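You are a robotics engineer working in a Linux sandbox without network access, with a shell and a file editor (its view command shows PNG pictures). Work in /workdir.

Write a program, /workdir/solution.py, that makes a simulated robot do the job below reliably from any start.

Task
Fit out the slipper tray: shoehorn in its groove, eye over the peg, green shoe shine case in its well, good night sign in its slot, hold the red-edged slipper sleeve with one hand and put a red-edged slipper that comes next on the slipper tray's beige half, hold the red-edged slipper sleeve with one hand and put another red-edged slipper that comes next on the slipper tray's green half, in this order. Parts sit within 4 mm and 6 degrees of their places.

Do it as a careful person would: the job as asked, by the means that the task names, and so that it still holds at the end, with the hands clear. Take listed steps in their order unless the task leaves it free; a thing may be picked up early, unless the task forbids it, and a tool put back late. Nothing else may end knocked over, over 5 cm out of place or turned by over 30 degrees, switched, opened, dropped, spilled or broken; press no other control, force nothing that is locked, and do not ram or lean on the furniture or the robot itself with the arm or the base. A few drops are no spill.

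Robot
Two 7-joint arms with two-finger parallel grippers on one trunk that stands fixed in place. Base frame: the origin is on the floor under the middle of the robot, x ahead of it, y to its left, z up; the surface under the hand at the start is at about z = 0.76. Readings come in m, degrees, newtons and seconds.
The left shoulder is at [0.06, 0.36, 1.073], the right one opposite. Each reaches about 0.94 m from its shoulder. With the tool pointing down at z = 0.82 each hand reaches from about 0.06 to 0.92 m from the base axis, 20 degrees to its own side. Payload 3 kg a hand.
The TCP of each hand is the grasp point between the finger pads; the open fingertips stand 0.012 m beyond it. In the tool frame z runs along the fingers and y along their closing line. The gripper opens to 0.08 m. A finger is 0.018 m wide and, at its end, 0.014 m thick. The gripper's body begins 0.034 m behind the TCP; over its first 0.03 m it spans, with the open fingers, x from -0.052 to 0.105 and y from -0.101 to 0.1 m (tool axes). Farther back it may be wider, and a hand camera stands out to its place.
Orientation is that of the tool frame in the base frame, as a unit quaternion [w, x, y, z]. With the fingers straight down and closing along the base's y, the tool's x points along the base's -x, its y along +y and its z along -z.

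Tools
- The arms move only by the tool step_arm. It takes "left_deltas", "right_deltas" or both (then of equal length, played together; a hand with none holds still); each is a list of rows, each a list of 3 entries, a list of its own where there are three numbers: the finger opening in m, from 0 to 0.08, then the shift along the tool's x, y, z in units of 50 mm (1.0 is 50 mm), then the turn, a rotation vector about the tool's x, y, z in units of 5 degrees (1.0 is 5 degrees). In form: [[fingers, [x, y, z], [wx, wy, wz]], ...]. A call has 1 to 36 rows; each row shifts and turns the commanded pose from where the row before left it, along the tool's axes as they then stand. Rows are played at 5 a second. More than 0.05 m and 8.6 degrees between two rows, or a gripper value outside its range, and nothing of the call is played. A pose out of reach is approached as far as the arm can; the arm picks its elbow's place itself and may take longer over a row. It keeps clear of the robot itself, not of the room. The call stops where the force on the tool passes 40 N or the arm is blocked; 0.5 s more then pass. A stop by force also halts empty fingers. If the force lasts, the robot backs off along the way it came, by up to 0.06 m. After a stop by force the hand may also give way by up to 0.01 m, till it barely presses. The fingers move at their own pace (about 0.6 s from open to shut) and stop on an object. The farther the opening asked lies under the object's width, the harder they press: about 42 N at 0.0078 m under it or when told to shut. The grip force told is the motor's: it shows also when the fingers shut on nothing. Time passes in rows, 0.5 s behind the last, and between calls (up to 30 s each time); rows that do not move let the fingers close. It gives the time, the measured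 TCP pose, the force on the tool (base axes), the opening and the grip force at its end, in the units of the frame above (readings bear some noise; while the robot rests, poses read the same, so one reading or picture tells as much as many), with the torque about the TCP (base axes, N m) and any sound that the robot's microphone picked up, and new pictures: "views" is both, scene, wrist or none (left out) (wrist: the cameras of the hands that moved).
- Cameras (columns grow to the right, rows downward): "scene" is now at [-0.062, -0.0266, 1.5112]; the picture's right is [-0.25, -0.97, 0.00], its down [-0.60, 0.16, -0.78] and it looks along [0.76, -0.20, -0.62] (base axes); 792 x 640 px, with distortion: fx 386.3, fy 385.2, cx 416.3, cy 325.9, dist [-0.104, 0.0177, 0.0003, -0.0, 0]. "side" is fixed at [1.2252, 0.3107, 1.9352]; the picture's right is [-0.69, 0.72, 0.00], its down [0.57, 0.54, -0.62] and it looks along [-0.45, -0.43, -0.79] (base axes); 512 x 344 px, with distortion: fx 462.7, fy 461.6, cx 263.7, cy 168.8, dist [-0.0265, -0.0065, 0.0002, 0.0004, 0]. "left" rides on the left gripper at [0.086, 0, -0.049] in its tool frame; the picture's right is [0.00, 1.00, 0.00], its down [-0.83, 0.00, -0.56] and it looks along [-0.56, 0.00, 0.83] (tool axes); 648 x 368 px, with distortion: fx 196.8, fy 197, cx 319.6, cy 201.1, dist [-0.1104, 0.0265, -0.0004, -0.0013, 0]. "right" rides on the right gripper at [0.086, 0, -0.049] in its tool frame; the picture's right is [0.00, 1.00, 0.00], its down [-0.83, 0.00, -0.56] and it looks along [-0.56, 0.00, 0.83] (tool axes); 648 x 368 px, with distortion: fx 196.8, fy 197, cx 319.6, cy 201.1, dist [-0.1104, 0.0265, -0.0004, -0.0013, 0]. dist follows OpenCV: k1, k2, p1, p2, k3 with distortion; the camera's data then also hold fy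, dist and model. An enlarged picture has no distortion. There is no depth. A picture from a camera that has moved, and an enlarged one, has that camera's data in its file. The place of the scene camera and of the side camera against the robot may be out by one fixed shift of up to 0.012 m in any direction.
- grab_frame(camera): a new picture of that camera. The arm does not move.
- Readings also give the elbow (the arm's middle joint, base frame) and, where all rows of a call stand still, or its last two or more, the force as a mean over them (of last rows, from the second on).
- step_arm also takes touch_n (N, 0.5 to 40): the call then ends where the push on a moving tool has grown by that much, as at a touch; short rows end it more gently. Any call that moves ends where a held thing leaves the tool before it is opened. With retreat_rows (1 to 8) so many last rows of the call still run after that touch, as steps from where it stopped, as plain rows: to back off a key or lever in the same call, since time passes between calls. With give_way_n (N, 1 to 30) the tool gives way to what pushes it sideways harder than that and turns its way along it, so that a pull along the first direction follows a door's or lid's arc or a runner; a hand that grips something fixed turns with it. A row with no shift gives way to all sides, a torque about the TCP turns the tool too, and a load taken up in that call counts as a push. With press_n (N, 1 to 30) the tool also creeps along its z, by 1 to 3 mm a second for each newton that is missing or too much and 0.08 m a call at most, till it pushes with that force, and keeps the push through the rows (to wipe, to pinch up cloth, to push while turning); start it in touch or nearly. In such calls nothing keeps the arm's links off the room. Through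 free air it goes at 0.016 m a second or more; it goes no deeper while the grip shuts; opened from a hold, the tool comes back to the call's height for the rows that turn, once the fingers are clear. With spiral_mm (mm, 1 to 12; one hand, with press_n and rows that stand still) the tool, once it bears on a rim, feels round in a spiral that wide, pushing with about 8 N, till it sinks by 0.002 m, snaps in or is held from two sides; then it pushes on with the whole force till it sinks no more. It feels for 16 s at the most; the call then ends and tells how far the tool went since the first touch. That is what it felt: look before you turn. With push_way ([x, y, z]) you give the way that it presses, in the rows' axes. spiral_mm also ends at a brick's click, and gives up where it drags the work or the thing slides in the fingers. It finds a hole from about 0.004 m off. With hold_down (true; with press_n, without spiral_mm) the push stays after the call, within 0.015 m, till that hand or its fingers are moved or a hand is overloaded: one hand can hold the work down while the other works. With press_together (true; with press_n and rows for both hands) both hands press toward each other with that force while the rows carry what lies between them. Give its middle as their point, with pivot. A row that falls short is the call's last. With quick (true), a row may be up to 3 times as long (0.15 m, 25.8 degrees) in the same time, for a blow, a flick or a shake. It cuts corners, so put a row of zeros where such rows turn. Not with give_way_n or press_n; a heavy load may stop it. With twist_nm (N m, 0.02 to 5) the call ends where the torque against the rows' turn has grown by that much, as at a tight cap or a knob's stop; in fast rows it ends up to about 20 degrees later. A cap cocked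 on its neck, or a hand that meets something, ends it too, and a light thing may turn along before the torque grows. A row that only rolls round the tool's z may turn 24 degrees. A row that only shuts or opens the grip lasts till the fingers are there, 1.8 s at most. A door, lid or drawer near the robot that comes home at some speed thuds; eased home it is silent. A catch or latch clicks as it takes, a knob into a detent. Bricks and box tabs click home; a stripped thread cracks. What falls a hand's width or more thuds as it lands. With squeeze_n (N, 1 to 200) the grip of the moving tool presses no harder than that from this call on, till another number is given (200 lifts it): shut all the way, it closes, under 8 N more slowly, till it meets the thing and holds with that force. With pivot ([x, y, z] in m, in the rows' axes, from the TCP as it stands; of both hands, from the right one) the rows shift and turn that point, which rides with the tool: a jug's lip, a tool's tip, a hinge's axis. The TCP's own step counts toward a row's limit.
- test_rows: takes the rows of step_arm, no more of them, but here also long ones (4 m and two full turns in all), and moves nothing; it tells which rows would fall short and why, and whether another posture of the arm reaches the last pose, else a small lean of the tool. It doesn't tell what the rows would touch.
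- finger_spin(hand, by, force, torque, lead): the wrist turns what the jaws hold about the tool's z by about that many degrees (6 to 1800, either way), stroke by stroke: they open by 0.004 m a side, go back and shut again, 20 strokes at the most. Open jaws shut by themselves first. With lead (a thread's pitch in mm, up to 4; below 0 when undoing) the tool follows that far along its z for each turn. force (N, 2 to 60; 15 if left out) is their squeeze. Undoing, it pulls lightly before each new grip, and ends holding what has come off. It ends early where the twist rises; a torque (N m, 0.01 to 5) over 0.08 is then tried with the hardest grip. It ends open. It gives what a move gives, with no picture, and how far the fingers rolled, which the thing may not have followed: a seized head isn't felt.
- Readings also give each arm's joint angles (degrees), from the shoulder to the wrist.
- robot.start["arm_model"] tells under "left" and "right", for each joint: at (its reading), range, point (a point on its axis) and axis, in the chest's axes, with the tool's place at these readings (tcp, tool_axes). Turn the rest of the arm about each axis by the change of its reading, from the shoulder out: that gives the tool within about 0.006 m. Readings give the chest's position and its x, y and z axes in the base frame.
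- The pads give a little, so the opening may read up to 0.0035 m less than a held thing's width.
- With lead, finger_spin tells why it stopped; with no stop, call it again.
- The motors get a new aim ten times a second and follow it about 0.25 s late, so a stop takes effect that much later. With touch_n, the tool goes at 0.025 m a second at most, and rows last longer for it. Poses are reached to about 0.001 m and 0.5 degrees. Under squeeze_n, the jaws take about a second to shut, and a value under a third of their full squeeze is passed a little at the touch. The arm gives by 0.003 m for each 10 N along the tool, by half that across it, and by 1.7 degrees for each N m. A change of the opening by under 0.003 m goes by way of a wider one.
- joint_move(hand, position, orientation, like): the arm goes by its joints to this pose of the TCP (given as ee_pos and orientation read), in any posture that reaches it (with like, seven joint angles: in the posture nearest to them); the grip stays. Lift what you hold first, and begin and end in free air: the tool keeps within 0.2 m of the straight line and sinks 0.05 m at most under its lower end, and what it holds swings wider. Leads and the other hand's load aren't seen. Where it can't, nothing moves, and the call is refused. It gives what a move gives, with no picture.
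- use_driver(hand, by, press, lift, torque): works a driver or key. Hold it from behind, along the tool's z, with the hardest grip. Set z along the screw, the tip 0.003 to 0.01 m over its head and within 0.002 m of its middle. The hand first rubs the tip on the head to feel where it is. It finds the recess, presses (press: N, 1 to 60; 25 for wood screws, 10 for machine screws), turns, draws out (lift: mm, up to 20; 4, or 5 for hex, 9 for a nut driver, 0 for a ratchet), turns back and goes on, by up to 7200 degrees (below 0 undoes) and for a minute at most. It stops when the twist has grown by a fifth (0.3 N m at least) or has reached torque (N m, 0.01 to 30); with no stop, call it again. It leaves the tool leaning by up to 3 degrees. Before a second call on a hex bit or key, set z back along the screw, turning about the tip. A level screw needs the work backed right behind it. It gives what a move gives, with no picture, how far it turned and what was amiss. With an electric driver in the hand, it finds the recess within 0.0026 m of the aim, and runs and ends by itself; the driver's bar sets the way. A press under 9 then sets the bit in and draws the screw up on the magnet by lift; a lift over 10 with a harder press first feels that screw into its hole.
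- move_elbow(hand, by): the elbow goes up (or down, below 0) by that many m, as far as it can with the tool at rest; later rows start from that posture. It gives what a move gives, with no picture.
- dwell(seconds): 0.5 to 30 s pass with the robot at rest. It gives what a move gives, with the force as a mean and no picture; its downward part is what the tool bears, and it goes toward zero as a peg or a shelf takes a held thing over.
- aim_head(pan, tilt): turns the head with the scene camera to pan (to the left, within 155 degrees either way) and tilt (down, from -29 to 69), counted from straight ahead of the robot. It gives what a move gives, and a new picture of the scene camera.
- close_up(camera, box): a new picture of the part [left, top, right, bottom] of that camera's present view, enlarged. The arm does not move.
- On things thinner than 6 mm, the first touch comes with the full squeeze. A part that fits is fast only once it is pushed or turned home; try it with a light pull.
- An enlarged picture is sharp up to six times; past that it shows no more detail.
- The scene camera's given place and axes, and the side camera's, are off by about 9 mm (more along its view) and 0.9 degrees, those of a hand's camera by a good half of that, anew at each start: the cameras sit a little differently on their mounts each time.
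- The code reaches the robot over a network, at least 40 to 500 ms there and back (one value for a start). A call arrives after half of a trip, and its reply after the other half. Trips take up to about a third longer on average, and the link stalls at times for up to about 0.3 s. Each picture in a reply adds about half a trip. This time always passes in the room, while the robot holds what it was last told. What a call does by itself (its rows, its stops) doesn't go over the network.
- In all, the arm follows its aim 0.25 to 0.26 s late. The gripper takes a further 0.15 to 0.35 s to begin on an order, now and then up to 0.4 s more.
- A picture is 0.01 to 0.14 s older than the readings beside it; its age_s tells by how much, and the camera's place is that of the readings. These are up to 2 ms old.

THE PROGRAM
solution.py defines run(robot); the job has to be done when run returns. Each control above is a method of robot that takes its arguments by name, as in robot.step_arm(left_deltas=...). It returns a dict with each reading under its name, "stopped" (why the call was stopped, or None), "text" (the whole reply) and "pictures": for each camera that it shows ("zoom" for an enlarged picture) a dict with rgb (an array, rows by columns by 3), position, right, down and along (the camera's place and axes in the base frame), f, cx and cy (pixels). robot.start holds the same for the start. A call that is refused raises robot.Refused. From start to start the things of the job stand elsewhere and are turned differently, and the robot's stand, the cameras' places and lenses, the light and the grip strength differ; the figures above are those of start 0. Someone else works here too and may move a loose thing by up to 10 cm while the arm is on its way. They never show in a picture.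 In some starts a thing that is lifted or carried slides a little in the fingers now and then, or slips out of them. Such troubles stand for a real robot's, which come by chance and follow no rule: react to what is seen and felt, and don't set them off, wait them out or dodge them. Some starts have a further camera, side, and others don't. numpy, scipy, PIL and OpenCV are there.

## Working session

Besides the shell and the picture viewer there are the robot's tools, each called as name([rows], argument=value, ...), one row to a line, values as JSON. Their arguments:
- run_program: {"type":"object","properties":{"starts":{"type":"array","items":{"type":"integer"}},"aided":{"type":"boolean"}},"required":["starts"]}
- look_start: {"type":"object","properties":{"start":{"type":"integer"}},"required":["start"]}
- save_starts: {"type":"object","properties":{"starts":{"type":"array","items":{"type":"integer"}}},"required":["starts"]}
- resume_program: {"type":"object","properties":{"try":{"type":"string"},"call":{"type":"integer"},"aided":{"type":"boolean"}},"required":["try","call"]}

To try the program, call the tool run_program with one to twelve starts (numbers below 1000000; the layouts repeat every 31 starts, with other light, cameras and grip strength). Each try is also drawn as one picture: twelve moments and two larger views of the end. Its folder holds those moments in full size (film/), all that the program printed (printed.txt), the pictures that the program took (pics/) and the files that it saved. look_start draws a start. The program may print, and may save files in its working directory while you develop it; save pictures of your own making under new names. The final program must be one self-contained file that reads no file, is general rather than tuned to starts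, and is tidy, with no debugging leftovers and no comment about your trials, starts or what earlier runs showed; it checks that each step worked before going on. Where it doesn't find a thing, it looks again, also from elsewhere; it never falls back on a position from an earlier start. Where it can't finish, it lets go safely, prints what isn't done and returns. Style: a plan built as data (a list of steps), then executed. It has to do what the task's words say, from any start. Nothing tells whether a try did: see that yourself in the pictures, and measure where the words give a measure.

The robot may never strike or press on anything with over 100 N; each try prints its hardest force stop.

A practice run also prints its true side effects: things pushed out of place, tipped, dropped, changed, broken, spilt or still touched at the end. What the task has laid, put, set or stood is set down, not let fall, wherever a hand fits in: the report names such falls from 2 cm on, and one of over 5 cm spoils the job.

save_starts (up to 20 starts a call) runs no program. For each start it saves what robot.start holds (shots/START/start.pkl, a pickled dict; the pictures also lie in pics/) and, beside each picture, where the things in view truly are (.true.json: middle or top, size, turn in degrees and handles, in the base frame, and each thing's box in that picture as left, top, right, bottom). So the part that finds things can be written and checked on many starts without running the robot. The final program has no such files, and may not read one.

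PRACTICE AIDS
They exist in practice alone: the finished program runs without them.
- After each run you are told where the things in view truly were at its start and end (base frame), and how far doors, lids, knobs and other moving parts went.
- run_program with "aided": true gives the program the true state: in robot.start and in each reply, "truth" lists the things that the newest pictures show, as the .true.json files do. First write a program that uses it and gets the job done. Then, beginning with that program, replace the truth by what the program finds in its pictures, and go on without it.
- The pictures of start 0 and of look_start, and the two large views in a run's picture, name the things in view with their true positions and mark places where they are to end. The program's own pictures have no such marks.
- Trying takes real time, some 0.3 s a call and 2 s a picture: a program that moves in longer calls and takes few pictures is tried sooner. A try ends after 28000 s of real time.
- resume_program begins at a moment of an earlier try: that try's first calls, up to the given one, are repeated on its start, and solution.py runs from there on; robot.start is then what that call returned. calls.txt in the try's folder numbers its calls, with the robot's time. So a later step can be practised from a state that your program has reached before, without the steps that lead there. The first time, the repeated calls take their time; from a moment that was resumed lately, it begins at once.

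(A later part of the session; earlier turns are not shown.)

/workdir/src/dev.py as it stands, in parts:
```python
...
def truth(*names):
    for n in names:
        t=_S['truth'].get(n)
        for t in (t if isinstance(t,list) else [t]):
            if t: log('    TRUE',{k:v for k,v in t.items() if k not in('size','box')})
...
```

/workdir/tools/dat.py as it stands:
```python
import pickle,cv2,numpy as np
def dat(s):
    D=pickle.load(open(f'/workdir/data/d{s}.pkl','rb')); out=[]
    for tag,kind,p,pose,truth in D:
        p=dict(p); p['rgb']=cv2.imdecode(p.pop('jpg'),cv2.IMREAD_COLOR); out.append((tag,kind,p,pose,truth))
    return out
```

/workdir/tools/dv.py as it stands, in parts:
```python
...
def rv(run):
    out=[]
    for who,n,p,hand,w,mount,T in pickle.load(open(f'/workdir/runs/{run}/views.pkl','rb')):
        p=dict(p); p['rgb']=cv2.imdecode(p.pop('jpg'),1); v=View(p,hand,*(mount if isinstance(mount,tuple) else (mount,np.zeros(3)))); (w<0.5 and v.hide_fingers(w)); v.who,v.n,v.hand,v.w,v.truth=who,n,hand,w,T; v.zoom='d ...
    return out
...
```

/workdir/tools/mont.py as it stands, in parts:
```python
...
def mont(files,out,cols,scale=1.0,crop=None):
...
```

```bash
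cd /workdir; cat src/dev.py src/t_rigid.py src/t_slip.py tools/b.sh tools/l.sh tools/dv.py tools/gf.py tools/mont.py
```

```text
# ================================================================ DEV
import pickle as _pk, traceback as _tb, sys as _sys, time as _time
np.set_printoptions(suppress=True,precision=1,linewidth=220)
_LOG=open('log.txt','w'); _S={'truth':{}, 'n':0,'clock':0,'views':[], 'all':[]}
def log(*a): print('%6.1f'%_S['clock'],*a,file=_LOG,flush=True)
def p6(P): return np.r_[P[:3,3]*1e3,turn_of(P)]
def tp(P): return np.r_[P[:3,3]*1e3,tool_angles(P)]
class _Rob:
    def __init__(s,r): s._r=r; s.start=r.start; s.Refused=r.Refused
    def __getattr__(s,n):
        f=getattr(s._r,n)
        def g(**k):
            r=f(**k); _S['n']+=1; _S['clock']=r.get('clock',_S['clock'])
            if r.get('truth'):
                seen=set()
                for t in r['truth']:
                    nm=t['name']
                    if nm=='red-edged slipper':
                        if nm not in seen: _S['truth'][nm]=[]
                        _S['truth'][nm].append(t); seen.add(nm)
                    else: _S['truth'][nm]=t
            who=_sys._getframe(1); names=[]
            while who and len(names)<5: names.append(who.f_code.co_name); who=who.f_back
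            if n=='step_arm':
                for sd in('left','right'):
                    if sd+'_deltas' in k:
                        A=Arm(None,sd,r)
                        log('  #%d'%_S['n'],'<'.join(x for x in names if x not in('play','_play')),sd[0],len(k[sd+'_deltas']),tp(A.pose),'F',r[sd+'_wrist_force'],'w%.1f'%(A.width*1e3),'q',np.round(r[sd+'_joint angles']).astype(int).tolist(),('STOP '+r['stopped'][:70]) if r['stopped'] else '', 'SOUND '+r['text'].split('sound')[1][:60] if 'sound' in r['text'] else '')
            elif n=='test_rows':
                if 'every row is in reach' not in r['text']: log('  #%d test'%_S['n'],r['text'][:200].replace('\n',' '))
            return r
        return g
_fit0=fit
def fit(views,edges,pose,reaches,*a,**k):
    P,sh=_fit0(views,edges,pose,reaches,*a,**k); who=_sys._getframe(1).f_code.co_name
    if who not in('spot','calibrate'):
        log('    fit',who,'#%d'%_S['n'],'share %.2f'%sh,'change',p6(inv(pose)@P),'at',p6(P))
        for v in views: v.marks=getattr(v,'marks',[])+[(v.edges(edges,P,0.001),P,k.get('tolerance',0.00012))]
        for i,v in enumerate(views):
            im=np.clip(v.picture['rgb'][...,::-1]*1.4,0,255).astype(np.uint8).copy()
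            for sg,Q,tol in v.marks:
                if len(sg[0]):
                    for u,m in zip(v.pixels(carry(Q,sg[0])),abs(v.misses(sg,Q,tol))): cv2.circle(im,(int(round(u[0]*16)),int(round(u[1]*16))),16,(0,255,255) if m<2.5 else (255,0,0),-1,cv2.LINE_AA,4)
            cv2.imwrite('v%03d_%d.jpg'%(v.n,i),im)
    return P,sh
_look0=Desk.look
def _look(self,*a,**k):
    V=_look0(self,*a,**k); who=_sys._getframe(1).f_code.co_name
    for v in V:
        v.n=_S['n']; _S['all'].append((who,_S['n'],{**{a:b for a,b in v.picture.items() if a!='rgb'},'jpg':cv2.imencode('.jpg',v.picture['rgb'],[1,97])[1]},self.right.pose,self.right.width+1*bool(self.held),(self.mount,self.offset),dict(_S['truth'])))
    return V
Desk.look=_look
_spot0=Desk.spot
def _spot(self,view,thing,*a):
    P=_spot0(self,view,thing,*a); log('    spot',thing.name,None if P is None else p6(P)); return P
Desk.spot=_spot
def truth(*names):
    for n in names:
        t=_S['truth'].get(n)
        for t in (t if isinstance(t,list) else [t]):
            if t: log('    TRUE',{k:v for k,v in t.items() if k not in('size','box')})
def slips():
    out=[]
    for t in _S['truth'].get('red-edged slipper',[]):
        cs=np.array(t['corners']); i=min((norm(cs[i]-cs[(i+1)%4]),i) for i in range(4))[1]
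        heel=(cs[i]+cs[(i+1)%4])/2; toe=(cs[(i+2)%4]+cs[(i+3)%4])/2; u=toe-heel
        out.append((heel,np.degrees(np.arctan2(u[1],u[0]))))
        log('    SLIP heel',heel*1e3,'toe',toe*1e3,'yaw %.1f'%out[-1][1],'mid',t['centre'],'roll %.0f'%(1e3*(cs[i]-cs[(i+1)%4])[2]))
    t=_S['truth'].get('red-edged slipper sleeve')
    if t: log('    SLEEVE',t['centre'],np.round(np.array(t.get('corners',[0]))*1e3).astype(int).tolist())
    return out
def dump(): _pk.dump(_S['all'],open('views.pkl','wb'))
_play0=Arm.play
def _play(self,rows,**k):
    aim=self.aim
    for _,s,t in rows: aim=aim@twist(np.r_[np.multiply(s,0.05),np.radians(t)*5])
    r=_play0(self,rows,**k)
    if _S.get('lag',1): log('        lag',(self.pose-aim)[:3,3]*1e3,turn_of(self.pose@inv(aim)))
    return r
Arm.play=_play
def run(robot):
    job=Fitter(_Rob(robot))
    try:
        job.calibrate(); log('mount',p6(job.mount),job.table)
        for part,n in ((HORN,'shoehorn'),(CASE,'shoe shine case'),(SIGN,'good night sign')):
            log('==',part.name)
            try: job.fit_part(part); log('OK',part.name); print('OK',part.name)
            except Setback as e:
                log('FAIL',e); print('FAIL',e)
                if job.held: break
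                job.right.grip(0.08 if part is SIGN else job.right.width+0.01); job.right.nudge(z=0.06)

            truth(n,"slipper tray's green half")
    except Exception: log(_tb.format_exc()); print(_tb.format_exc())
    dump()
def run(robot):
    job=Fitter(_Rob(robot)); R,L=job.right,job.left
    def look(p=None):
        job.look(p); return slips()
    try:
        job.calibrate(); job.draw_tray(); R.opening=0.
        S=job.places[SLEEVE]
        job.travel(job.in_reach(looking(carry(S,(0.13,0,0)),0.3,-30,28)),rest=1)
        V=job.look(); S,sh=fit(V,SLEEVE.edges,S,(0.008,0.004,0.002),tolerance=0.0008); slips()
        ty=job.places[TRAY][1,3]; H={-0.175:0.0068}.get(round(ty,3),0.0068)
        L.opening=0.03; spot=S@tool((0.284,0,0.045),180)
        job.travel(S@tool((-0.08,0,0.13),180,30))
        L.move(shifted(spot,z=0.1),spot); L.feel(0.04,pace=0.004); L.press(6,rest=4); L.opening=0.; L.press(6,rest=6)
        up=S[:3,:3]@(0.02,0,0.08); L.nudge(*up,pace=0.015); L.nudge(*(S[:3,:3]@(0.05,0,0)),pace=0.015)
        R.move(S@tool((0.04,0,0.11),180,30),rest=1)
        sl=look(carry(S,box((0.05,0.2),(-0.07,0.07),(0,0.02)))); heel,yaw=max(sl,key=lambda s:s[0][2])
        F=frame((*heel[:2],job.table),yaw)
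        R.move(F@tool((-0.065,0,0.038),180,30)); look(); R.move(F@tool((0.014,0,0.038),180,30),pace=0.012); look()
        R.feel(0.025,force=2); R.press(7,rest=4); R.press(7,shifted(R.aim,*(F[:3,:3]@(-0.085,0,0))),pace=0.006)
        R.nudge(*(F[:3,:3]@(-0.01,0,0.02)),pace=0.01); R.nudge(z=0.05); look()
        F=F@frame((-0.085,0,0))
        for k,x in enumerate((0.066,-0.066)):
            R.opening=0.08
            job.travel(F@tool((0,0,0.07)),rest=1)
            sl=[s for s in look(carry(F,box((-0.015,0.06),(-0.045,0.045),(0,0.01)))) if s[0][0]<0.68]; heel,yaw=max(sl,key=lambda s:s[0][2])
            F=frame((*heel[:2],job.table),yaw); g=F@tool((0,0,TIP+(H if k==0 else 0)))
            R.move(shifted(g,z=0.016),pace=0.02); R.trim(g); R.feel(0.016+0.001*k); look()
            R.grip(0.,rows=6,squeeze_n=22); look()
            R.nudge(*(F[:3,:3]@(-0.01,0,0.015)),pace=0.008); look()
            R.nudge(*(F[:3,:3]@(-0.12,0,0.055)),pace=0.015); look()
            R.nudge(*(F[:3,:3]@(-0.16,0,0.10)),pace=0.02); look()
            G=job.places[TRAY]@frame((x,-0.129,MAT),90)@tool((0,0,TIP+0.002))
            R.move(at_height(G,R.aim[2,3]),pace=0.025); look()
            R.move(shifted(G,z=0.05),pace=0.02); look()
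            R.move(G,pace=0.012); look()
            R.grip(0.08,rows=3); R.nudge(z=0.05,pace=0.02); look()
            R.move(job.in_reach(looking(carry(job.places[TRAY],(x,-0.02,0)),0.25,90,20)),rest=1); look()
        job.travel(job.in_reach(looking(carry(S,(0.0,0,0)),0.3,45,10)),rest=1); look()
        L.nudge(*(S[:3,:3]@(-0.07,0,0)),pace=0.015); look(); L.nudge(z=-0.085,pace=0.015); L.grip(0.04,rows=3); L.nudge(z=0.1); look()
    except Exception: log(_tb.format_exc()); print(_tb.format_exc())
    dump()
#!/bin/bash
cd /workdir; cat src/a_base.py src/b_sight.py src/c_things.py src/d_job.py $(ls src/e_*.py 2>/dev/null) "${@/#/src/}" > solution.py; python3 -c "
import os; os.chdir('/tmp'); exec(open('/workdir/solution.py').read())" && wc -l solution.py
#!/bin/bash
# l.sh run from-pattern [n]
awk -v p="$2" '$0~p{f=1} f' /workdir/runs/$1/log.txt | sed -e 's/ q \[[^]]*\]//' -e 's/  */ /g' | awk '{ if ($2=="lag") {sub(/^ *[0-9.]* lag/," lag"); printf "%s", $0} else printf "\n%s", $0 }' | sed -e 's,STOP stopped in,STOP,' -e 's,the force on the tool changed by as mu[a-z]*,touch,' -e 's,(right hand): ,,' | cut -c1-${4:-230} | head -${3:-60}; echo
import sys; sys.path.insert(0,'/workdir/tools')
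import glob,os,time
for f in ['a_base','b_sight','c_things']:
    if os.path.exists(f'/workdir/src/{f}.py'): exec(compile(open(f'/workdir/src/{f}.py').read(),f,'exec'))
from dat import dat
from mont import mont
np.set_printoptions(suppress=True,precision=2,linewidth=200)
SS=(6,7,9,10,11,16,21,25,26,30)
def views(s,mount=np.eye(4)):
    out=[]
    for d in dat(s):
        v=View(d[2],d[3],mount,np.zeros(3)); v.hide_fingers(0.08); v.tag=d[0]; v.kind=d[1]; v.truth={t['name']:t for t in d[4]} if d[4] else out[-1].truth; v.hand=d[3]; out.append(v)
    return out
def drawv(v,items,gain=1.0,scale=1):
    im=np.clip(v.picture['rgb'][...,::-1]*float(gain),0,255).astype(np.uint8).copy(); im[v.clear==0]//=2
    im=cv2.resize(im,None,fx=scale,fy=scale,interpolation=cv2.INTER_CUBIC)
    for E,pose in items:
        sg=v.edges(E,pose,0.0008); m=abs(v.misses(sg,pose))
        if not len(m): continue
        for u,k in zip((v.pixels(carry(pose,sg[0]))+0.5)*scale-0.5,m):
            cv2.circle(im,(int(round(u[0]*16)),int(round(u[1]*16))),14,(0,255,255) if k<2.5 else (0,0,255),-1,cv2.LINE_AA,4)
    return im
def p6(P): return np.r_[P[:3,3]*1e3,turn_of(P)]
import pickle
def rv(run):
    out=[]
    for who,n,p,hand,w,mount,T in pickle.load(open(f'/workdir/runs/{run}/views.pkl','rb')):
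        p=dict(p); p['rgb']=cv2.imdecode(p.pop('jpg'),1); v=View(p,hand,*(mount if isinstance(mount,tuple) else (mount,np.zeros(3)))); (w<0.5 and v.hide_fingers(w)); v.who,v.n,v.hand,v.w,v.truth=who,n,hand,w,T; v.zoom='dist' not in p; out.append(v)
    return out
def wire(v,items,gain=1.4):
    im=np.clip(v.picture['rgb'][...,::-1]*float(gain),0,255).astype(np.uint8).copy()
    for pts,col in items:
        for u in v.pixels(pts):
            if abs(u).max()<3000: cv2.circle(im,(int(round(u[0]*16)),int(round(u[1]*16))),14,col,-1,cv2.LINE_AA,4)
    return im
# generic geometry fit
exec(open('/workdir/tools/dv.py').read())
def fixline(n):
    global line
    def line(a,b,o,spacing=0.003,**k): return edge(np.linspace(a,b,n+2)[1:-1],o,np.subtract(b,a)/norm(np.subtract(b,a)),**k)
def gfit(obs,model,g0,gs,sl,reaches=(0.002,0.001,0.001)):
    g0=np.array(g0)*1e-3; gs=np.array(gs)*1e-3; m=len(g0); n=len(obs); x=np.zeros(m+6*n); sl=np.array(sl)
    from scipy.sparse import lil_matrix
    for reach in reaches:
        S=[]; E=np.vstack(model(g0+x[:m]*gs))
        for i,(vs,P) in enumerate(obs):
            Q=P@twist(x[m+6*i:m+6+6*i]*sl)
            for v in vs:
                sg=v.edges(E,Q,reach); idx=np.array([np.argmin(norm(E[:,:3]-p,axis=1)) for p in sg[0]],int); S.append((i,v,sg,idx))
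        def res(x,split=False):
            E=np.vstack(model(g0+x[:m]*gs))
            out=[v.misses((E[idx,:3],)+sg[1:],obs[i][1]@twist(x[m+6*i:m+6+6*i]*sl)) for i,v,sg,idx in S]
            return out if split else np.r_[0.3*tamed(np.concatenate(out),1.5),x]
        J=lil_matrix((len(res(x)),len(x)),dtype=int); r=0
        for i,v,sg,idx in S: J[r:r+len(idx),:m]=1; J[r:r+len(idx),m+6*i:m+6+6*i]=1; r+=len(idx)
        for k in range(len(x)): J[r+k,k]=1
        x=least_squares(res,x,max_nfev=15,jac_sparsity=J).x
    print('geom',(g0+x[:m]*gs)*1e3)
    ends=np.cumsum([0]+[len(a) for a in model(g0)]); I=np.concatenate([s[3] for s in S]); R=np.concatenate(res(x,True))
    print('agree',['%d/%d'%((abs(R[(I>=a)&(I<b)])<2.5).sum(),((I>=a)&(I<b)).sum()) for a,b in zip(ends,ends[1:])])
    D=np.array([p6(twist(x[m+6*i:m+6+6*i]*sl)) for i in range(n)]); print('pose mean',D.mean(0),'sd',D.std(0))
    return g0+x[:m]*gs,[obs[i][1]@twist(x[m+6*i:m+6+6*i]*sl) for i in range(n)]
def groups(runs):
    for run in runs:
        G={}
        for v in rv(run): G.setdefault(v.n,[]).append(v)
        for vs in G.values(): yield run,vs
def true_tray(T):
    g,b=T.get("slipper tray's green half"),T.get("slipper tray's beige half")
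    if not g or not b: return None
    g,b=np.array(g['top']),np.array(b['top']); c=(g+b)/2
    return frame((c[0]+0.0005,c[1],0.76),np.degrees(np.arctan2(*(b-g)[1::-1])))
import sys,cv2,numpy as np
def mont(files,out,cols,scale=1.0,crop=None):
    ims=[]
    for f in files:
        im=cv2.imread(f) if isinstance(f,str) else f
        if crop: im=im[crop[1]:crop[3],crop[0]:crop[2]]
        im=cv2.resize(im,None,fx=scale,fy=scale,interpolation=cv2.INTER_CUBIC if scale>1 else cv2.INTER_AREA)
        if isinstance(f,str): cv2.putText(im,f[-32:],(3,12),0,0.4,(0,255,255),1)
        ims.append(im)
    h=max(i.shape[0] for i in ims);w=max(i.shape[1] for i in ims)
    rows=(len(ims)+cols-1)//cols
    M=np.zeros((rows*h,cols*w,3),np.uint8)
    for k,i in enumerate(ims): M[k//cols*h:k//cols*h+i.shape[0],k%cols*w:k%cols*w+i.shape[1]]=i
    cv2.imwrite(out,M)
if __name__=='__main__':
    mont(sys.argv[4:],sys.argv[1],int(sys.argv[2]),float(sys.argv[3]))
```

View /workdir/start0/pics/000_scene.png

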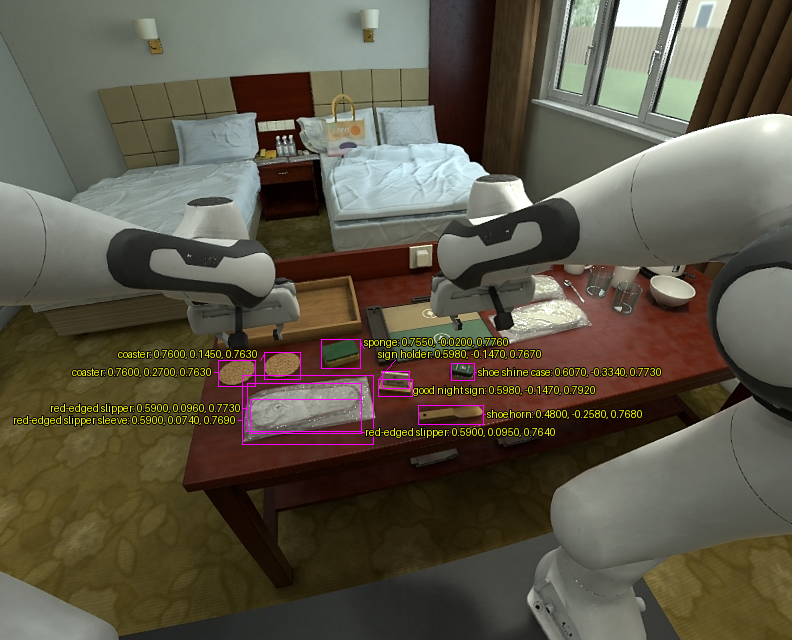

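```bash
cd /workdir; tools/l.sh 024_start18 "fit run" 48 200; ls runs/024_start18 runs/024_start18/film | head -70
```

```text
 40.2 fit run #21 share 0.87 change [-4.6 -1.4 0. -0. -0. -0.1] at [590.2 -38. 760.2 0. -0. 89.9]
 40.2 SLIP heel [590. 10. 763.] toe [590. 256. 765.] yaw 90.0 mid [0.59, 0.145, 0.764] roll 0
 40.2 SLIP heel [590. 11. 771.] toe [590. 257. 775.5] yaw 90.0 mid [0.59, 0.146, 0.773] roll -2
 40.2 SLEEVE [0.59, 0.124, 0.769] [[663, -30, 760], [663, 282, 760], [517, 282, 760], [517, -30, 761]]
 43.6 #22 move<travel<run r 8 [ 590.5 -118.8 888.8 -90.1 30. 0.1] F [0.2, -0.5, -0.1] w0.1  lag [ 0.5 -0.7 -1.4] [-0. -0.1 -0. ]
 47.9 #23 move<run<<module> l 14 [593.9 246.6 806.7 -90.2 -0.1 0.2] F [-0.8, -0.1, 0.4] w30.0  lag [3. 0.7 1.3] [-0.1 -0.2 -0. ]
 49.9 #24 feel<run<<module> l 11 [593.4 245.3 790.7 -90.2 -0.1 0.2] F [0.2, -0.3, 0.6] w30.0 STOP row 6 (left hand): touch  lag [ 1.6 -0.8 24.9] [-0.1 -0.2 -0. ]
 51.4 #25 press<run<<module> l 4 [593.2 245.3 790.1 -90.2 -0.2 0.2] F [-0.7, 0.4, 5.9] w30.0  lag [-0.2 0. -0.6] [-0.2 0. -0. ]
 58.1 #26 press<run<<module> l 6 [593.1 244.8 790.4 -90.2 -0.2 0.3] F [1.1, -0.1, 4.6] w2.0  lag [-0.1 -0.5 0.3] [ 0.1 -0.1 0. ]
 60.0 #27 move<nudge<run l 6 [593.2 262.9 867.6 -90.3 -0.2 0. ] F [-0.1, 0.3, -1.0] w2.0  lag [ 0.1 -1.9 -2.8] [ 0. 0.3 -0.2]
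 61.5 #28 move<nudge<run l 4 [593. 315.4 865.8 -90.3 -0.2 -0.1] F [0.3, -0.3, -0.4] w2.0  lag [-0.3 1.2 -3.8] [-0.1 0.3 -0.1]
 63.8 #29 move<run<<module> r 4 [590.4 2.2 870.3 -90.1 30. 0.1] F [0.7, -0.1, -0.3] w0.1  lag [0.1 0.3 0. ] [-0. -0.1 -0. ]
 63.8 SLIP heel [590. 77.5 764. ] toe [593. 320.5 804. ] yaw 89.3 mid [0.592, 0.211, 0.784] roll 0
 63.8 SLIP heel [590. 77.5 770. ] toe [593. 319.5 812. ] yaw 89.3 mid [0.592, 0.21, 0.793] roll 0
 63.8 SLEEVE [0.592, 0.2, 0.804] [[653, 49, 782], [655, 352, 828], [530, 352, 830], [528, 50, 783]]
 65.6 #32 move<run<<module> r 2 [589.5 12.2 797.3 -90.4 30. 0.2] F [0.0, 0.1, 1.1] w0.1  lag [ 0.3 -0.3 -0.9] [-0. -0.2 0.2]
 65.6 SLIP heel [590. 77.5 764. ] toe [593. 320.5 804. ] yaw 89.3 mid [0.592, 0.211, 0.784] roll 0
 65.6 SLIP heel [590. 77.5 770. ] toe [593. 319.5 812.5] yaw 89.3 mid [0.592, 0.21, 0.793] roll 0
 65.6 SLEEVE [0.592, 0.2, 0.804] [[652, 48, 783], [655, 352, 828], [530, 352, 830], [529, 50, 783]]
 68.0 #34 move<run<<module> r 7 [590.3 89.6 799.3 -90.6 29.8 0.2] F [0.4, -0.1, 0.3] w0.1  lag [ 0.1 -1.9 1.1] [-0.2 -0.1 -0. ]
 68.0 SLIP heel [590. 79. 764.] toe [592.5 321.5 804. ] yaw 89.4 mid [0.592, 0.212, 0.784] roll 0
 68.0 SLIP heel [590. 78.5 770. ] toe [592.5 320.5 812. ] yaw 89.4 mid [0.592, 0.211, 0.793] roll 0
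 68.0 SLEEVE [0.593, 0.205, 0.803] [[620, 57, 775], [655, 353, 829], [530, 353, 832], [552, 55, 772]]
 70.6 #36 feel<run<<module> r 13 [590.3 89.3 788.2 -90.6 30. 0.2] F [0.8, 0.9, 1.7] w0.1 STOP row 8 touch  lag [ 0.1 -1.6 14.7] [ 0. -0.1 0. ]
 72.1 #37 press<run<<module> r 4 [591.4 90. 786.5 -90.5 30.1 0.3] F [-1.6, 0.2, 7.2] w0.1  lag [ 1.1 0.7 -1.7] [ 0.1 -0.1 0.1]
 75.8 #38 press<run<<module> r 15 [590.2 4.4 786.8 -90.5 30. 0.4] F [0.0, 0.9, 7.6] w0.1  lag [-0.1 -0.6 0.3] [-0.1 -0.1 -0. ]
 77.1 #39 move<nudge<run r 3 [589.5 -5.4 804.1 -90.6 30. 0.2] F [0.5, 0.4, -1.1] w0.1  lag [-0.6 0.2 -2.7] [-0. 0.2 -0. ]
 78.4 #40 move<nudge<run r 2 [589.7 -4.8 855.2 -90.6 30. 0.2] F [0.6, 0.9, 0.8] w0.1  lag [-0.2 0.7 -0.8] [-0. 0.1 -0. ]
 78.4 SLIP heel [588. -8.5 771. ] toe [592.5 237.5 775. ] yaw 89.0 mid [0.59, 0.126, 0.773] roll -2
 78.4 SLIP heel [588. -8.5 764. ] toe [592.5 237.5 765. ] yaw 89.0 mid [0.59, 0.126, 0.764] roll 0
 78.4 SLEEVE [0.593, 0.125, 0.781] [[623, -32, 771], [658, 276, 777], [527, 277, 781], [554, -31, 768]]
 84.2 #42 move<travel<run r 24 [588.6 -8.8 828.4 89.4 0. 0.2] F [-0.4, 0.6, 0.6] w80.0  lag [-0.3 -1.3 -1.8] [0. 0.2 0.1]
 84.2 SLIP heel [600. -7.5 771. ] toe [587.5 238. 775. ] yaw 92.9 mid [0.593, 0.127, 0.773] roll -2
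 84.2 SLIP heel [600. -7.5 763. ] toe [587. 238. 765.] yaw 93.0 mid [0.593, 0.127, 0.764] roll 0
 84.2 SLEEVE [0.596, 0.122, 0.776] [[664, -27, 773], [649, 281, 779], [520, 272, 785], [543, -32, 778]]
 86.0 #45 move<run<<module> r 2 [599.2 -8.6 795.1 92.8 0.1 0.2] F [-0.2, 0.2, 0.2] w80.0  lag [-0.8 -1.1 -0.4] [-0.1 0.2 -0.2]
 86.9 #46 move<nudge<trim r 1 [599.4 -7.8 794.6 92.6 -0. 0.3] F [0.4, 0.4, 0.4] w80.0  lag [-1. -0.9 -0.8] [ 0. 0.3 -0.3]
 89.2 #47 feel<run<<module> r 9 [600.9 -6.5 783.3 92.6 -0. 0.3] F [0.1, -0.5, 0.9] w80.0 STOP row 8 touch  lag [0.8 0.7 4.1] [ 0. 0.2 -0.2]
 89.2 SLIP heel [600. -7.5 770. ] toe [587. 238. 775.5] yaw 93.0 mid [0.593, 0.128, 0.773] roll -2
 89.2 SLIP heel [600.5 -7. 763. ] toe [587. 239. 765.] yaw 93.1 mid [0.593, 0.128, 0.764] roll 0
 89.2 SLEEVE [0.596, 0.121, 0.773] [[666, -25, 768], [649, 281, 781], [520, 271, 786], [541, -31, 770]]
 94.4 #49 grip<run<<module> r 6 [600.7 -6.2 785.3 93. -0.2 0.1] F [0.4, 0.7, 5.0] w1.7  lag [-0.2 0.3 2. ] [ 0.2 -0.2 0.4]
 94.4 SLIP heel [598.5 -1. 769. ] toe [576.5 243.5 775. ] yaw 95.1 mid [0.586, 0.133, 0.773] roll 0
 94.4 SLIP heel [599. -1. 763.] toe [578.5 244.5 765. ] yaw 94.8 mid [0.588, 0.133, 0.764] roll 0
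 94.4 SLEEVE [0.59, 0.123, 0.776] [[647, -24, 760], [641, 282, 778], [512, 269, 782], [558, -28, 769]]
 96.1 #51 move<nudge<run r 3 [599.4 -16.8 796.9 92.9 -0.1 0.2] F [0.3, -0.1, -0.3] w1.7  lag [-1.9 -0.4 -2. ] [ 0. -0. 0.2]
 96.1 SLIP heel [599. -11.5 771. ] toe [579. 233.5 775. ] yaw 94.7 mid [0.588, 0.123, 0.773] roll -2

runs/024_start18:
calls.txt
film
film.png
log.txt
pics
printed.txt
solution.py
v013_0.jpg
v019_0.jpg
v021_0.jpg
views.pkl

runs/024_start18/film:
00_0s.png
01_8s.png
02_26s.png
03_33s.png
04_48s.png
05_58s.png
06_71s.png
07_76s.png
08_89s.png
09_94s.png
10_108s.png
11_110s.png
```

```bash
cd /workdir; tools/l.sh 024_start19 "fit run" 100 170 | cut -c1-170 | head -100
```

```text
(no output)
```

View /workdir/runs/024_start18/film.png

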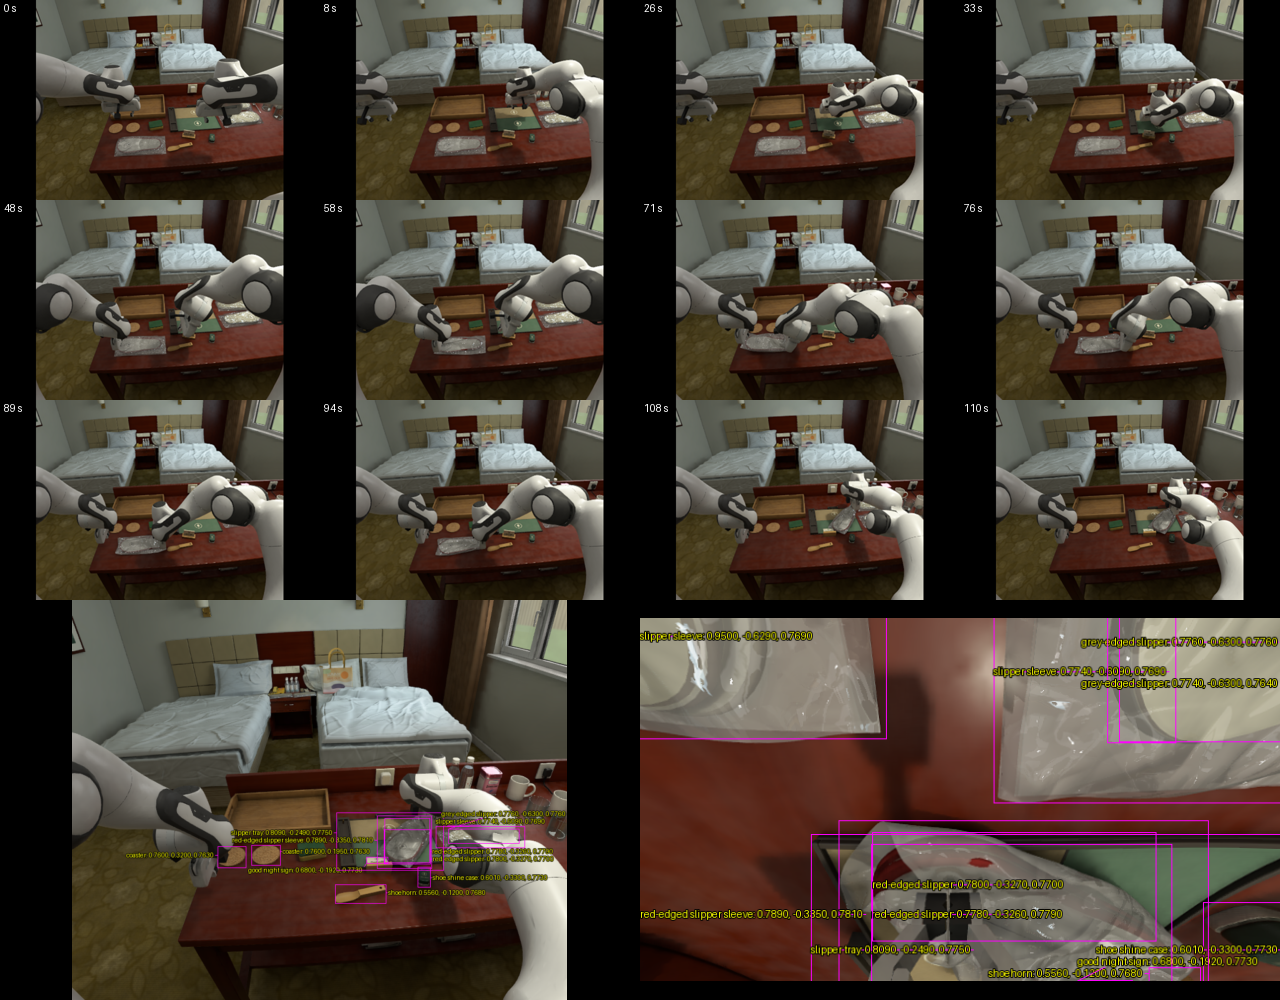

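```bash
cd /workdir; cat > /tmp/m.py <<'E'
exec(open('/workdir/tools/dv.py').read())
for run in ('024_start18','024_start13'):
    V=rv(run); print([(v.n,v.zoom) for v in V if v.who in('look','run')])
V=[v for v in rv('024_start18') if v.n in (21,31,33,35,41,44) and not v.zoom]+[v for v in rv('024_start18') if v.n in (31,44) and v.zoom]
mont([np.clip(v.picture['rgb'][...,::-1]*1.2,0,255).astype(np.uint8) for v in V],'/tmp/a.png',2,1.0)
E
python3 /tmp/m.py; tail -5 runs/024_start19/log.txt | cut -c1-200
```

```text
[(21, False), (31, False), (31, True), (33, False), (35, False), (41, False), (44, False), (44, True), (48, False), (50, False), (52, False), (54, False), (56, False), (58, False), (60, False)]
[(29, False), (39, False), (39, True), (41, False), (43, False), (49, False), (52, False), (52, True), (56, False), (58, False)]
                     ~~~~~~~~~~~~~^^
  File "solution.py", line 782, in draw_tray
    raise Setback("the tray does not come within reach")
<run_path>.Setback: the tray does not come within reach
```

View /tmp/a.png

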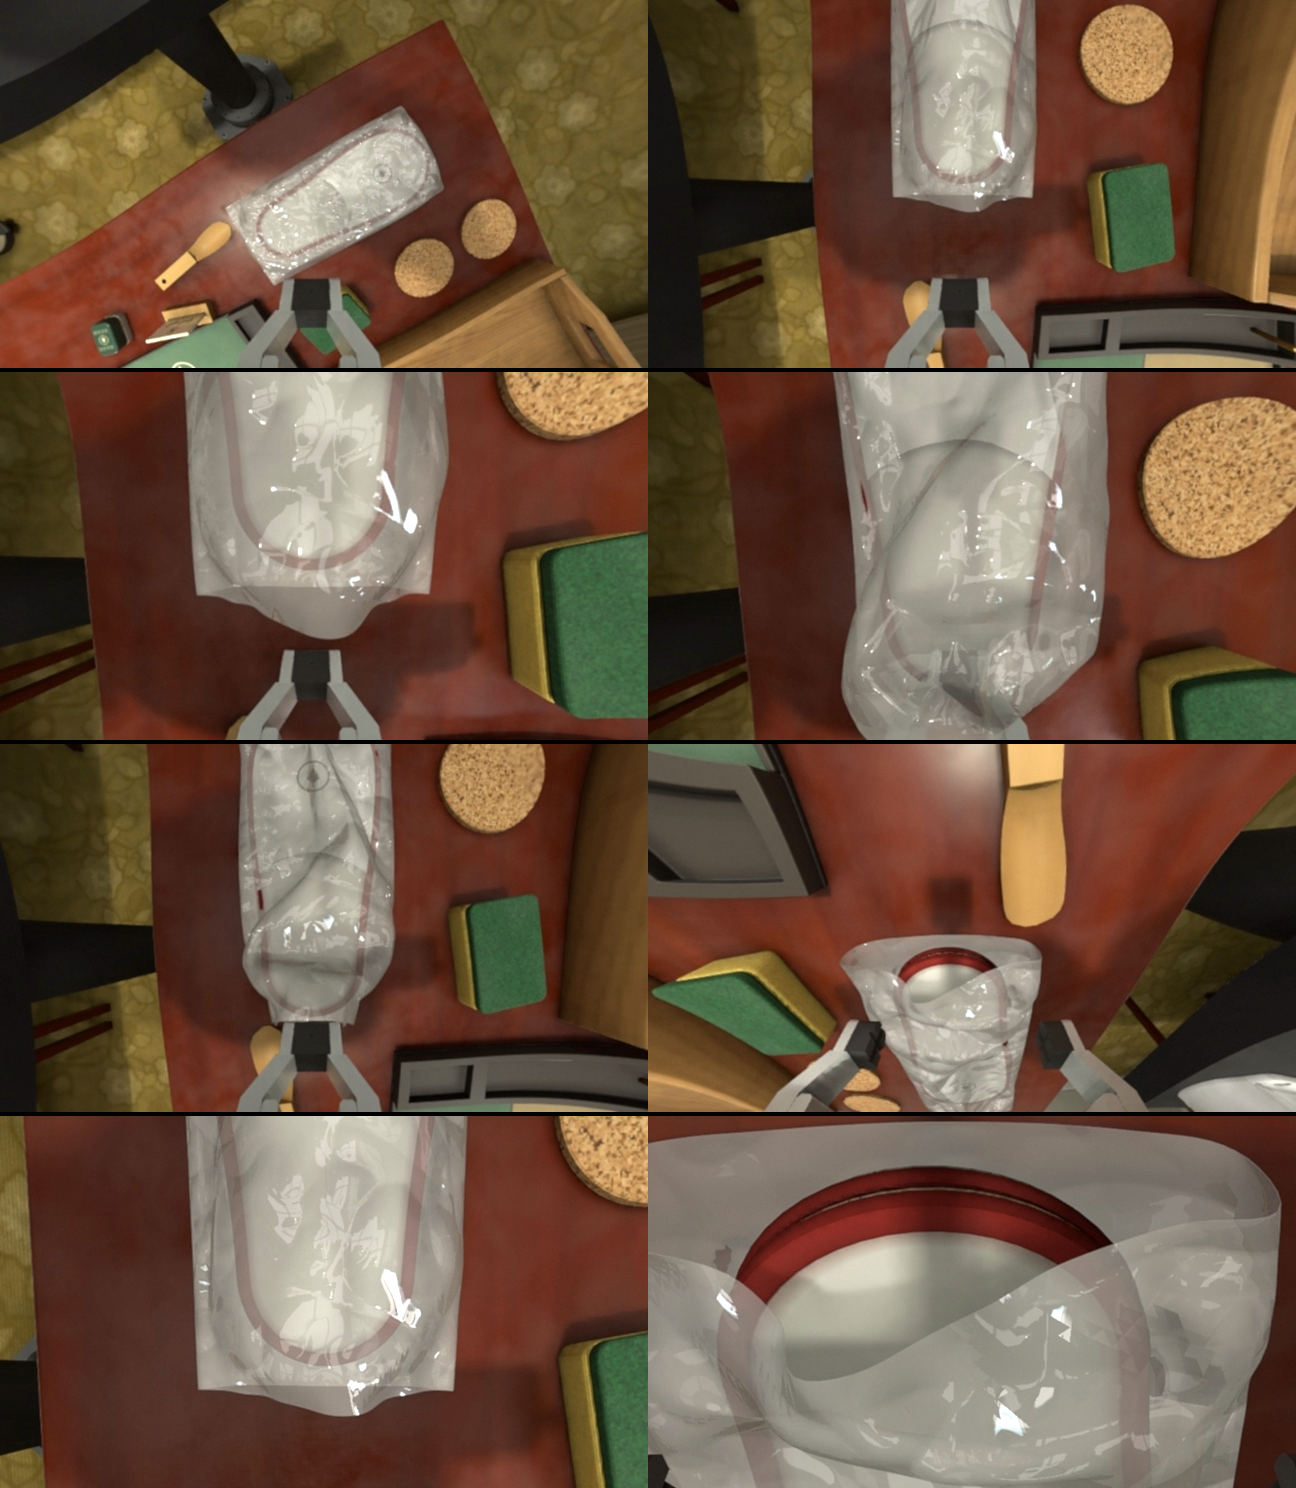

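```bash
cd /workdir; cat > /tmp/m.py <<'E'
exec(open('/workdir/tools/dv.py').read())
V=[v for v in rv('024_start13') if v.n in (41,43,49,52,56)]
mont([np.clip(v.picture['rgb'][...,::-1]*1.2,0,255).astype(np.uint8) for v in V],'/tmp/a.png',2,1.0)
print(V[3].truth['red-edged slipper'])
E
python3 /tmp/m.py;  tools/l.sh 024_start13 "#3[0-9] press" 60 170 | grep -v SLEEVE | sed 's/lag.*//' | head -44
```

```text
[{'name': 'red-edged slipper', 'centre': [0.589, 0.096, 0.784], 'corners': [[0.621, -0.038, 0.765], [0.63, 0.205, 0.803], [0.55, 0.206, 0.801], [0.555, -0.037, 0.764]], 'top_z': 0.806}, {'name': 'red-edged slipper', 'centre': [0.589, 0.155, 0.784], 'corners': [[0.621, 0.022, 0.764], [0.629, 0.264, 0.805], [0.549, 0.265, 0.804], [0.555, 0.022, 0.764]], 'top_z': 0.809}]

 61.4 #33 press<run<<module> l 4 [593.8 205.4 789.6 -90.2 0.2 -0. ] F [1.0, 1.0, 4.6] w30.2  
 65.0 #34 press<run<<module> l 6 [594. 205.5 789.6 -90.2 -0.2 0.3] F [0.5, 0.2, 5.7] w1.5  
 66.9 #35 move<nudge<run l 6 [595.2 226.2 867.4 -90.2 -0.1 0.2] F [0.1, 0.3, 0.9] w1.5  
 68.5 #36 move<nudge<run l 4 [593.8 274.9 866.7 -90.2 -0.1 0.2] F [0.1, -0.3, 0.1] w1.5  
 70.1 #37 move<run<<module> r 4 [589.1 -39.2 872.4 -90.1 29.9 -0.1] F [-0.2, 0.6, -0.5] w0.0  
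 70.1 SLIP heel [588. 33.5 770.5] toe [590.5 274.5 822. ] yaw 89.4 mid [0.59, 0.166, 0.798] roll -1
 70.1 SLIP heel [588. 34.5 764.5] toe [591. 275.5 814. ] yaw 89.3 mid [0.59, 0.167, 0.789] roll -1
 72.2 #40 move<run<<module> r 2 [587.5 -30.4 796.7 -90.2 29.9 0.4] F [-0.4, 0.6, 0.8] w0.0  
 72.2 SLIP heel [588. 33.5 770.5] toe [591. 274.5 822. ] yaw 89.3 mid [0.59, 0.166, 0.798] roll -1
 72.2 SLIP heel [588. 34.5 764.5] toe [591. 275.5 814. ] yaw 89.3 mid [0.59, 0.167, 0.789] roll -1
 74.8 #42 move<run<<module> r 7 [588.4 46.8 796.2 -90.3 29.8 0.2] F [-0.3, -0.5, -0.1] w0.0  
 74.8 SLIP heel [588. 34. 770.5] toe [591. 274.5 821.5] yaw 89.3 mid [0.59, 0.166, 0.798] roll -1
 74.8 SLIP heel [588. 34.5 764.5] toe [591. 275.5 814. ] yaw 89.3 mid [0.59, 0.167, 0.789] roll -1
 77.3 #44 feel<run<<module> r 13 [587.7 47.7 788.8 -90.5 29.8 -0.3] F [-0.6, 0.5, 1.1] w0.0 STOP row 6 touch  
 78.8 #45 press<run<<module> r 4 [587.4 47.6 787.3 -90.4 29.9 -0.2] F [0.0, 1.5, 5.4] w0.0  
 82.6 #46 press<run<<module> r 15 [586.6 -36.9 781.1 -90.4 30. -0.1] F [-0.8, 0.9, 5.2] w0.0  
 84.0 #47 move<nudge<run r 3 [587.4 -48.2 798.3 -90.5 29.9 -0.2] F [-0.5, 0.8, -0.5] w0.0  
 85.2 #48 move<nudge<run r 2 [586.3 -50.9 850.2 -90.5 29.9 -0.2] F [0.7, -0.1, 0.2] w0.0  
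 85.2 SLIP heel [588. -37.5 764.5] toe [590. 205.5 802. ] yaw 89.5 mid [0.589, 0.096, 0.784] roll -1
 85.2 SLIP heel [588. 22. 764.] toe [589. 264.5 804.5] yaw 89.8 mid [0.589, 0.155, 0.784] roll 0
 91.3 #50 move<travel<run r 24 [586.8 -50.2 827.6 89.2 -0.1 -0.2] F [-0.4, 1.4, 0.1] w80.0  
 91.3 SLIP heel [588. -37.5 764.5] toe [590. 205.5 802. ] yaw 89.5 mid [0.589, 0.096, 0.784] roll -1
 91.3 SLIP heel [588. 22. 764.] toe [589. 264.5 804.5] yaw 89.8 mid [0.589, 0.155, 0.784] roll 0
 93.4 #53 move<run<<module> r 2 [588.3 -36.2 794.3 89.5 -0.1 0.1] F [-0.3, 0.2, -0.5] w80.0  
 94.3 #54 move<nudge<trim r 1 [588. -37.7 793.8 89.5 -0.1 0.1] F [0.0, 0.4, 0.2] w80.0  
 97.0 #55 feel<run<<module> r 9 [587.1 -37.1 777. 89.5 -0.1 0.1] F [0.0, 0.0, -0.8] w80.0  
 97.0 SLIP heel [588. -37.5 764. ] toe [590.5 206. 800. ] yaw 89.4 mid [0.589, 0.096, 0.783] roll 0
 97.0 SLIP heel [588. 22. 764.] toe [590. 265. 802.] yaw 89.5 mid [0.589, 0.155, 0.782] roll 0
 99.8 #57 grip<run<<module> r 6 [587.5 -37. 777.9 89.5 -0.1 0.1] F [0.1, -0.2, 2.5] w67.9  
 99.8 SLIP heel [587.5 -37.5 764.5] toe [591. 207. 800.] yaw 89.2 mid [0.589, 0.097, 0.783] roll -1
 99.8 SLIP heel [588. 23. 763.5] toe [590.5 266. 802. ] yaw 89.4 mid [0.59, 0.156, 0.782] roll -1
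 101.6 #59 move<nudge<run r 3 [588.2 -41. 784. 89.5 -0.1 0.2] F [0.2, -1.7, 0.3] w38.0 STOP row 3 the held thing left the tool; the comma  
 101.6 Traceback (most recent call last):
 File "solution.py", line 1041, in run
 R.nudge(*(F[:3,:3]@(-0.01,0,0.015)),pace=0.008); look()
 ~~~~~~~^^^^^^^^^^^^^^^^^^^^^^^^^^^^^^^^^^^^^^^^
 File "solution.py", line 164, in nudge
 self.move(shifted(self.aim, x, y, z), pace=pace, **options)
 ~~~~~~~~~^^^^^^^^^^^^^^^^^^^^^^^^^^^^^^^^^^^^^^^^^^^^^^^^^^
 File "solution.py", line 161, in move
 raise Setback(f"the {self.side} arm did not arrive: {stopped or 'out of reach'}")
<run_path>.Setback: the right arm did not arrive: stopped in row 3 the held thing left the tool; the commanded pose is now the measured one
```

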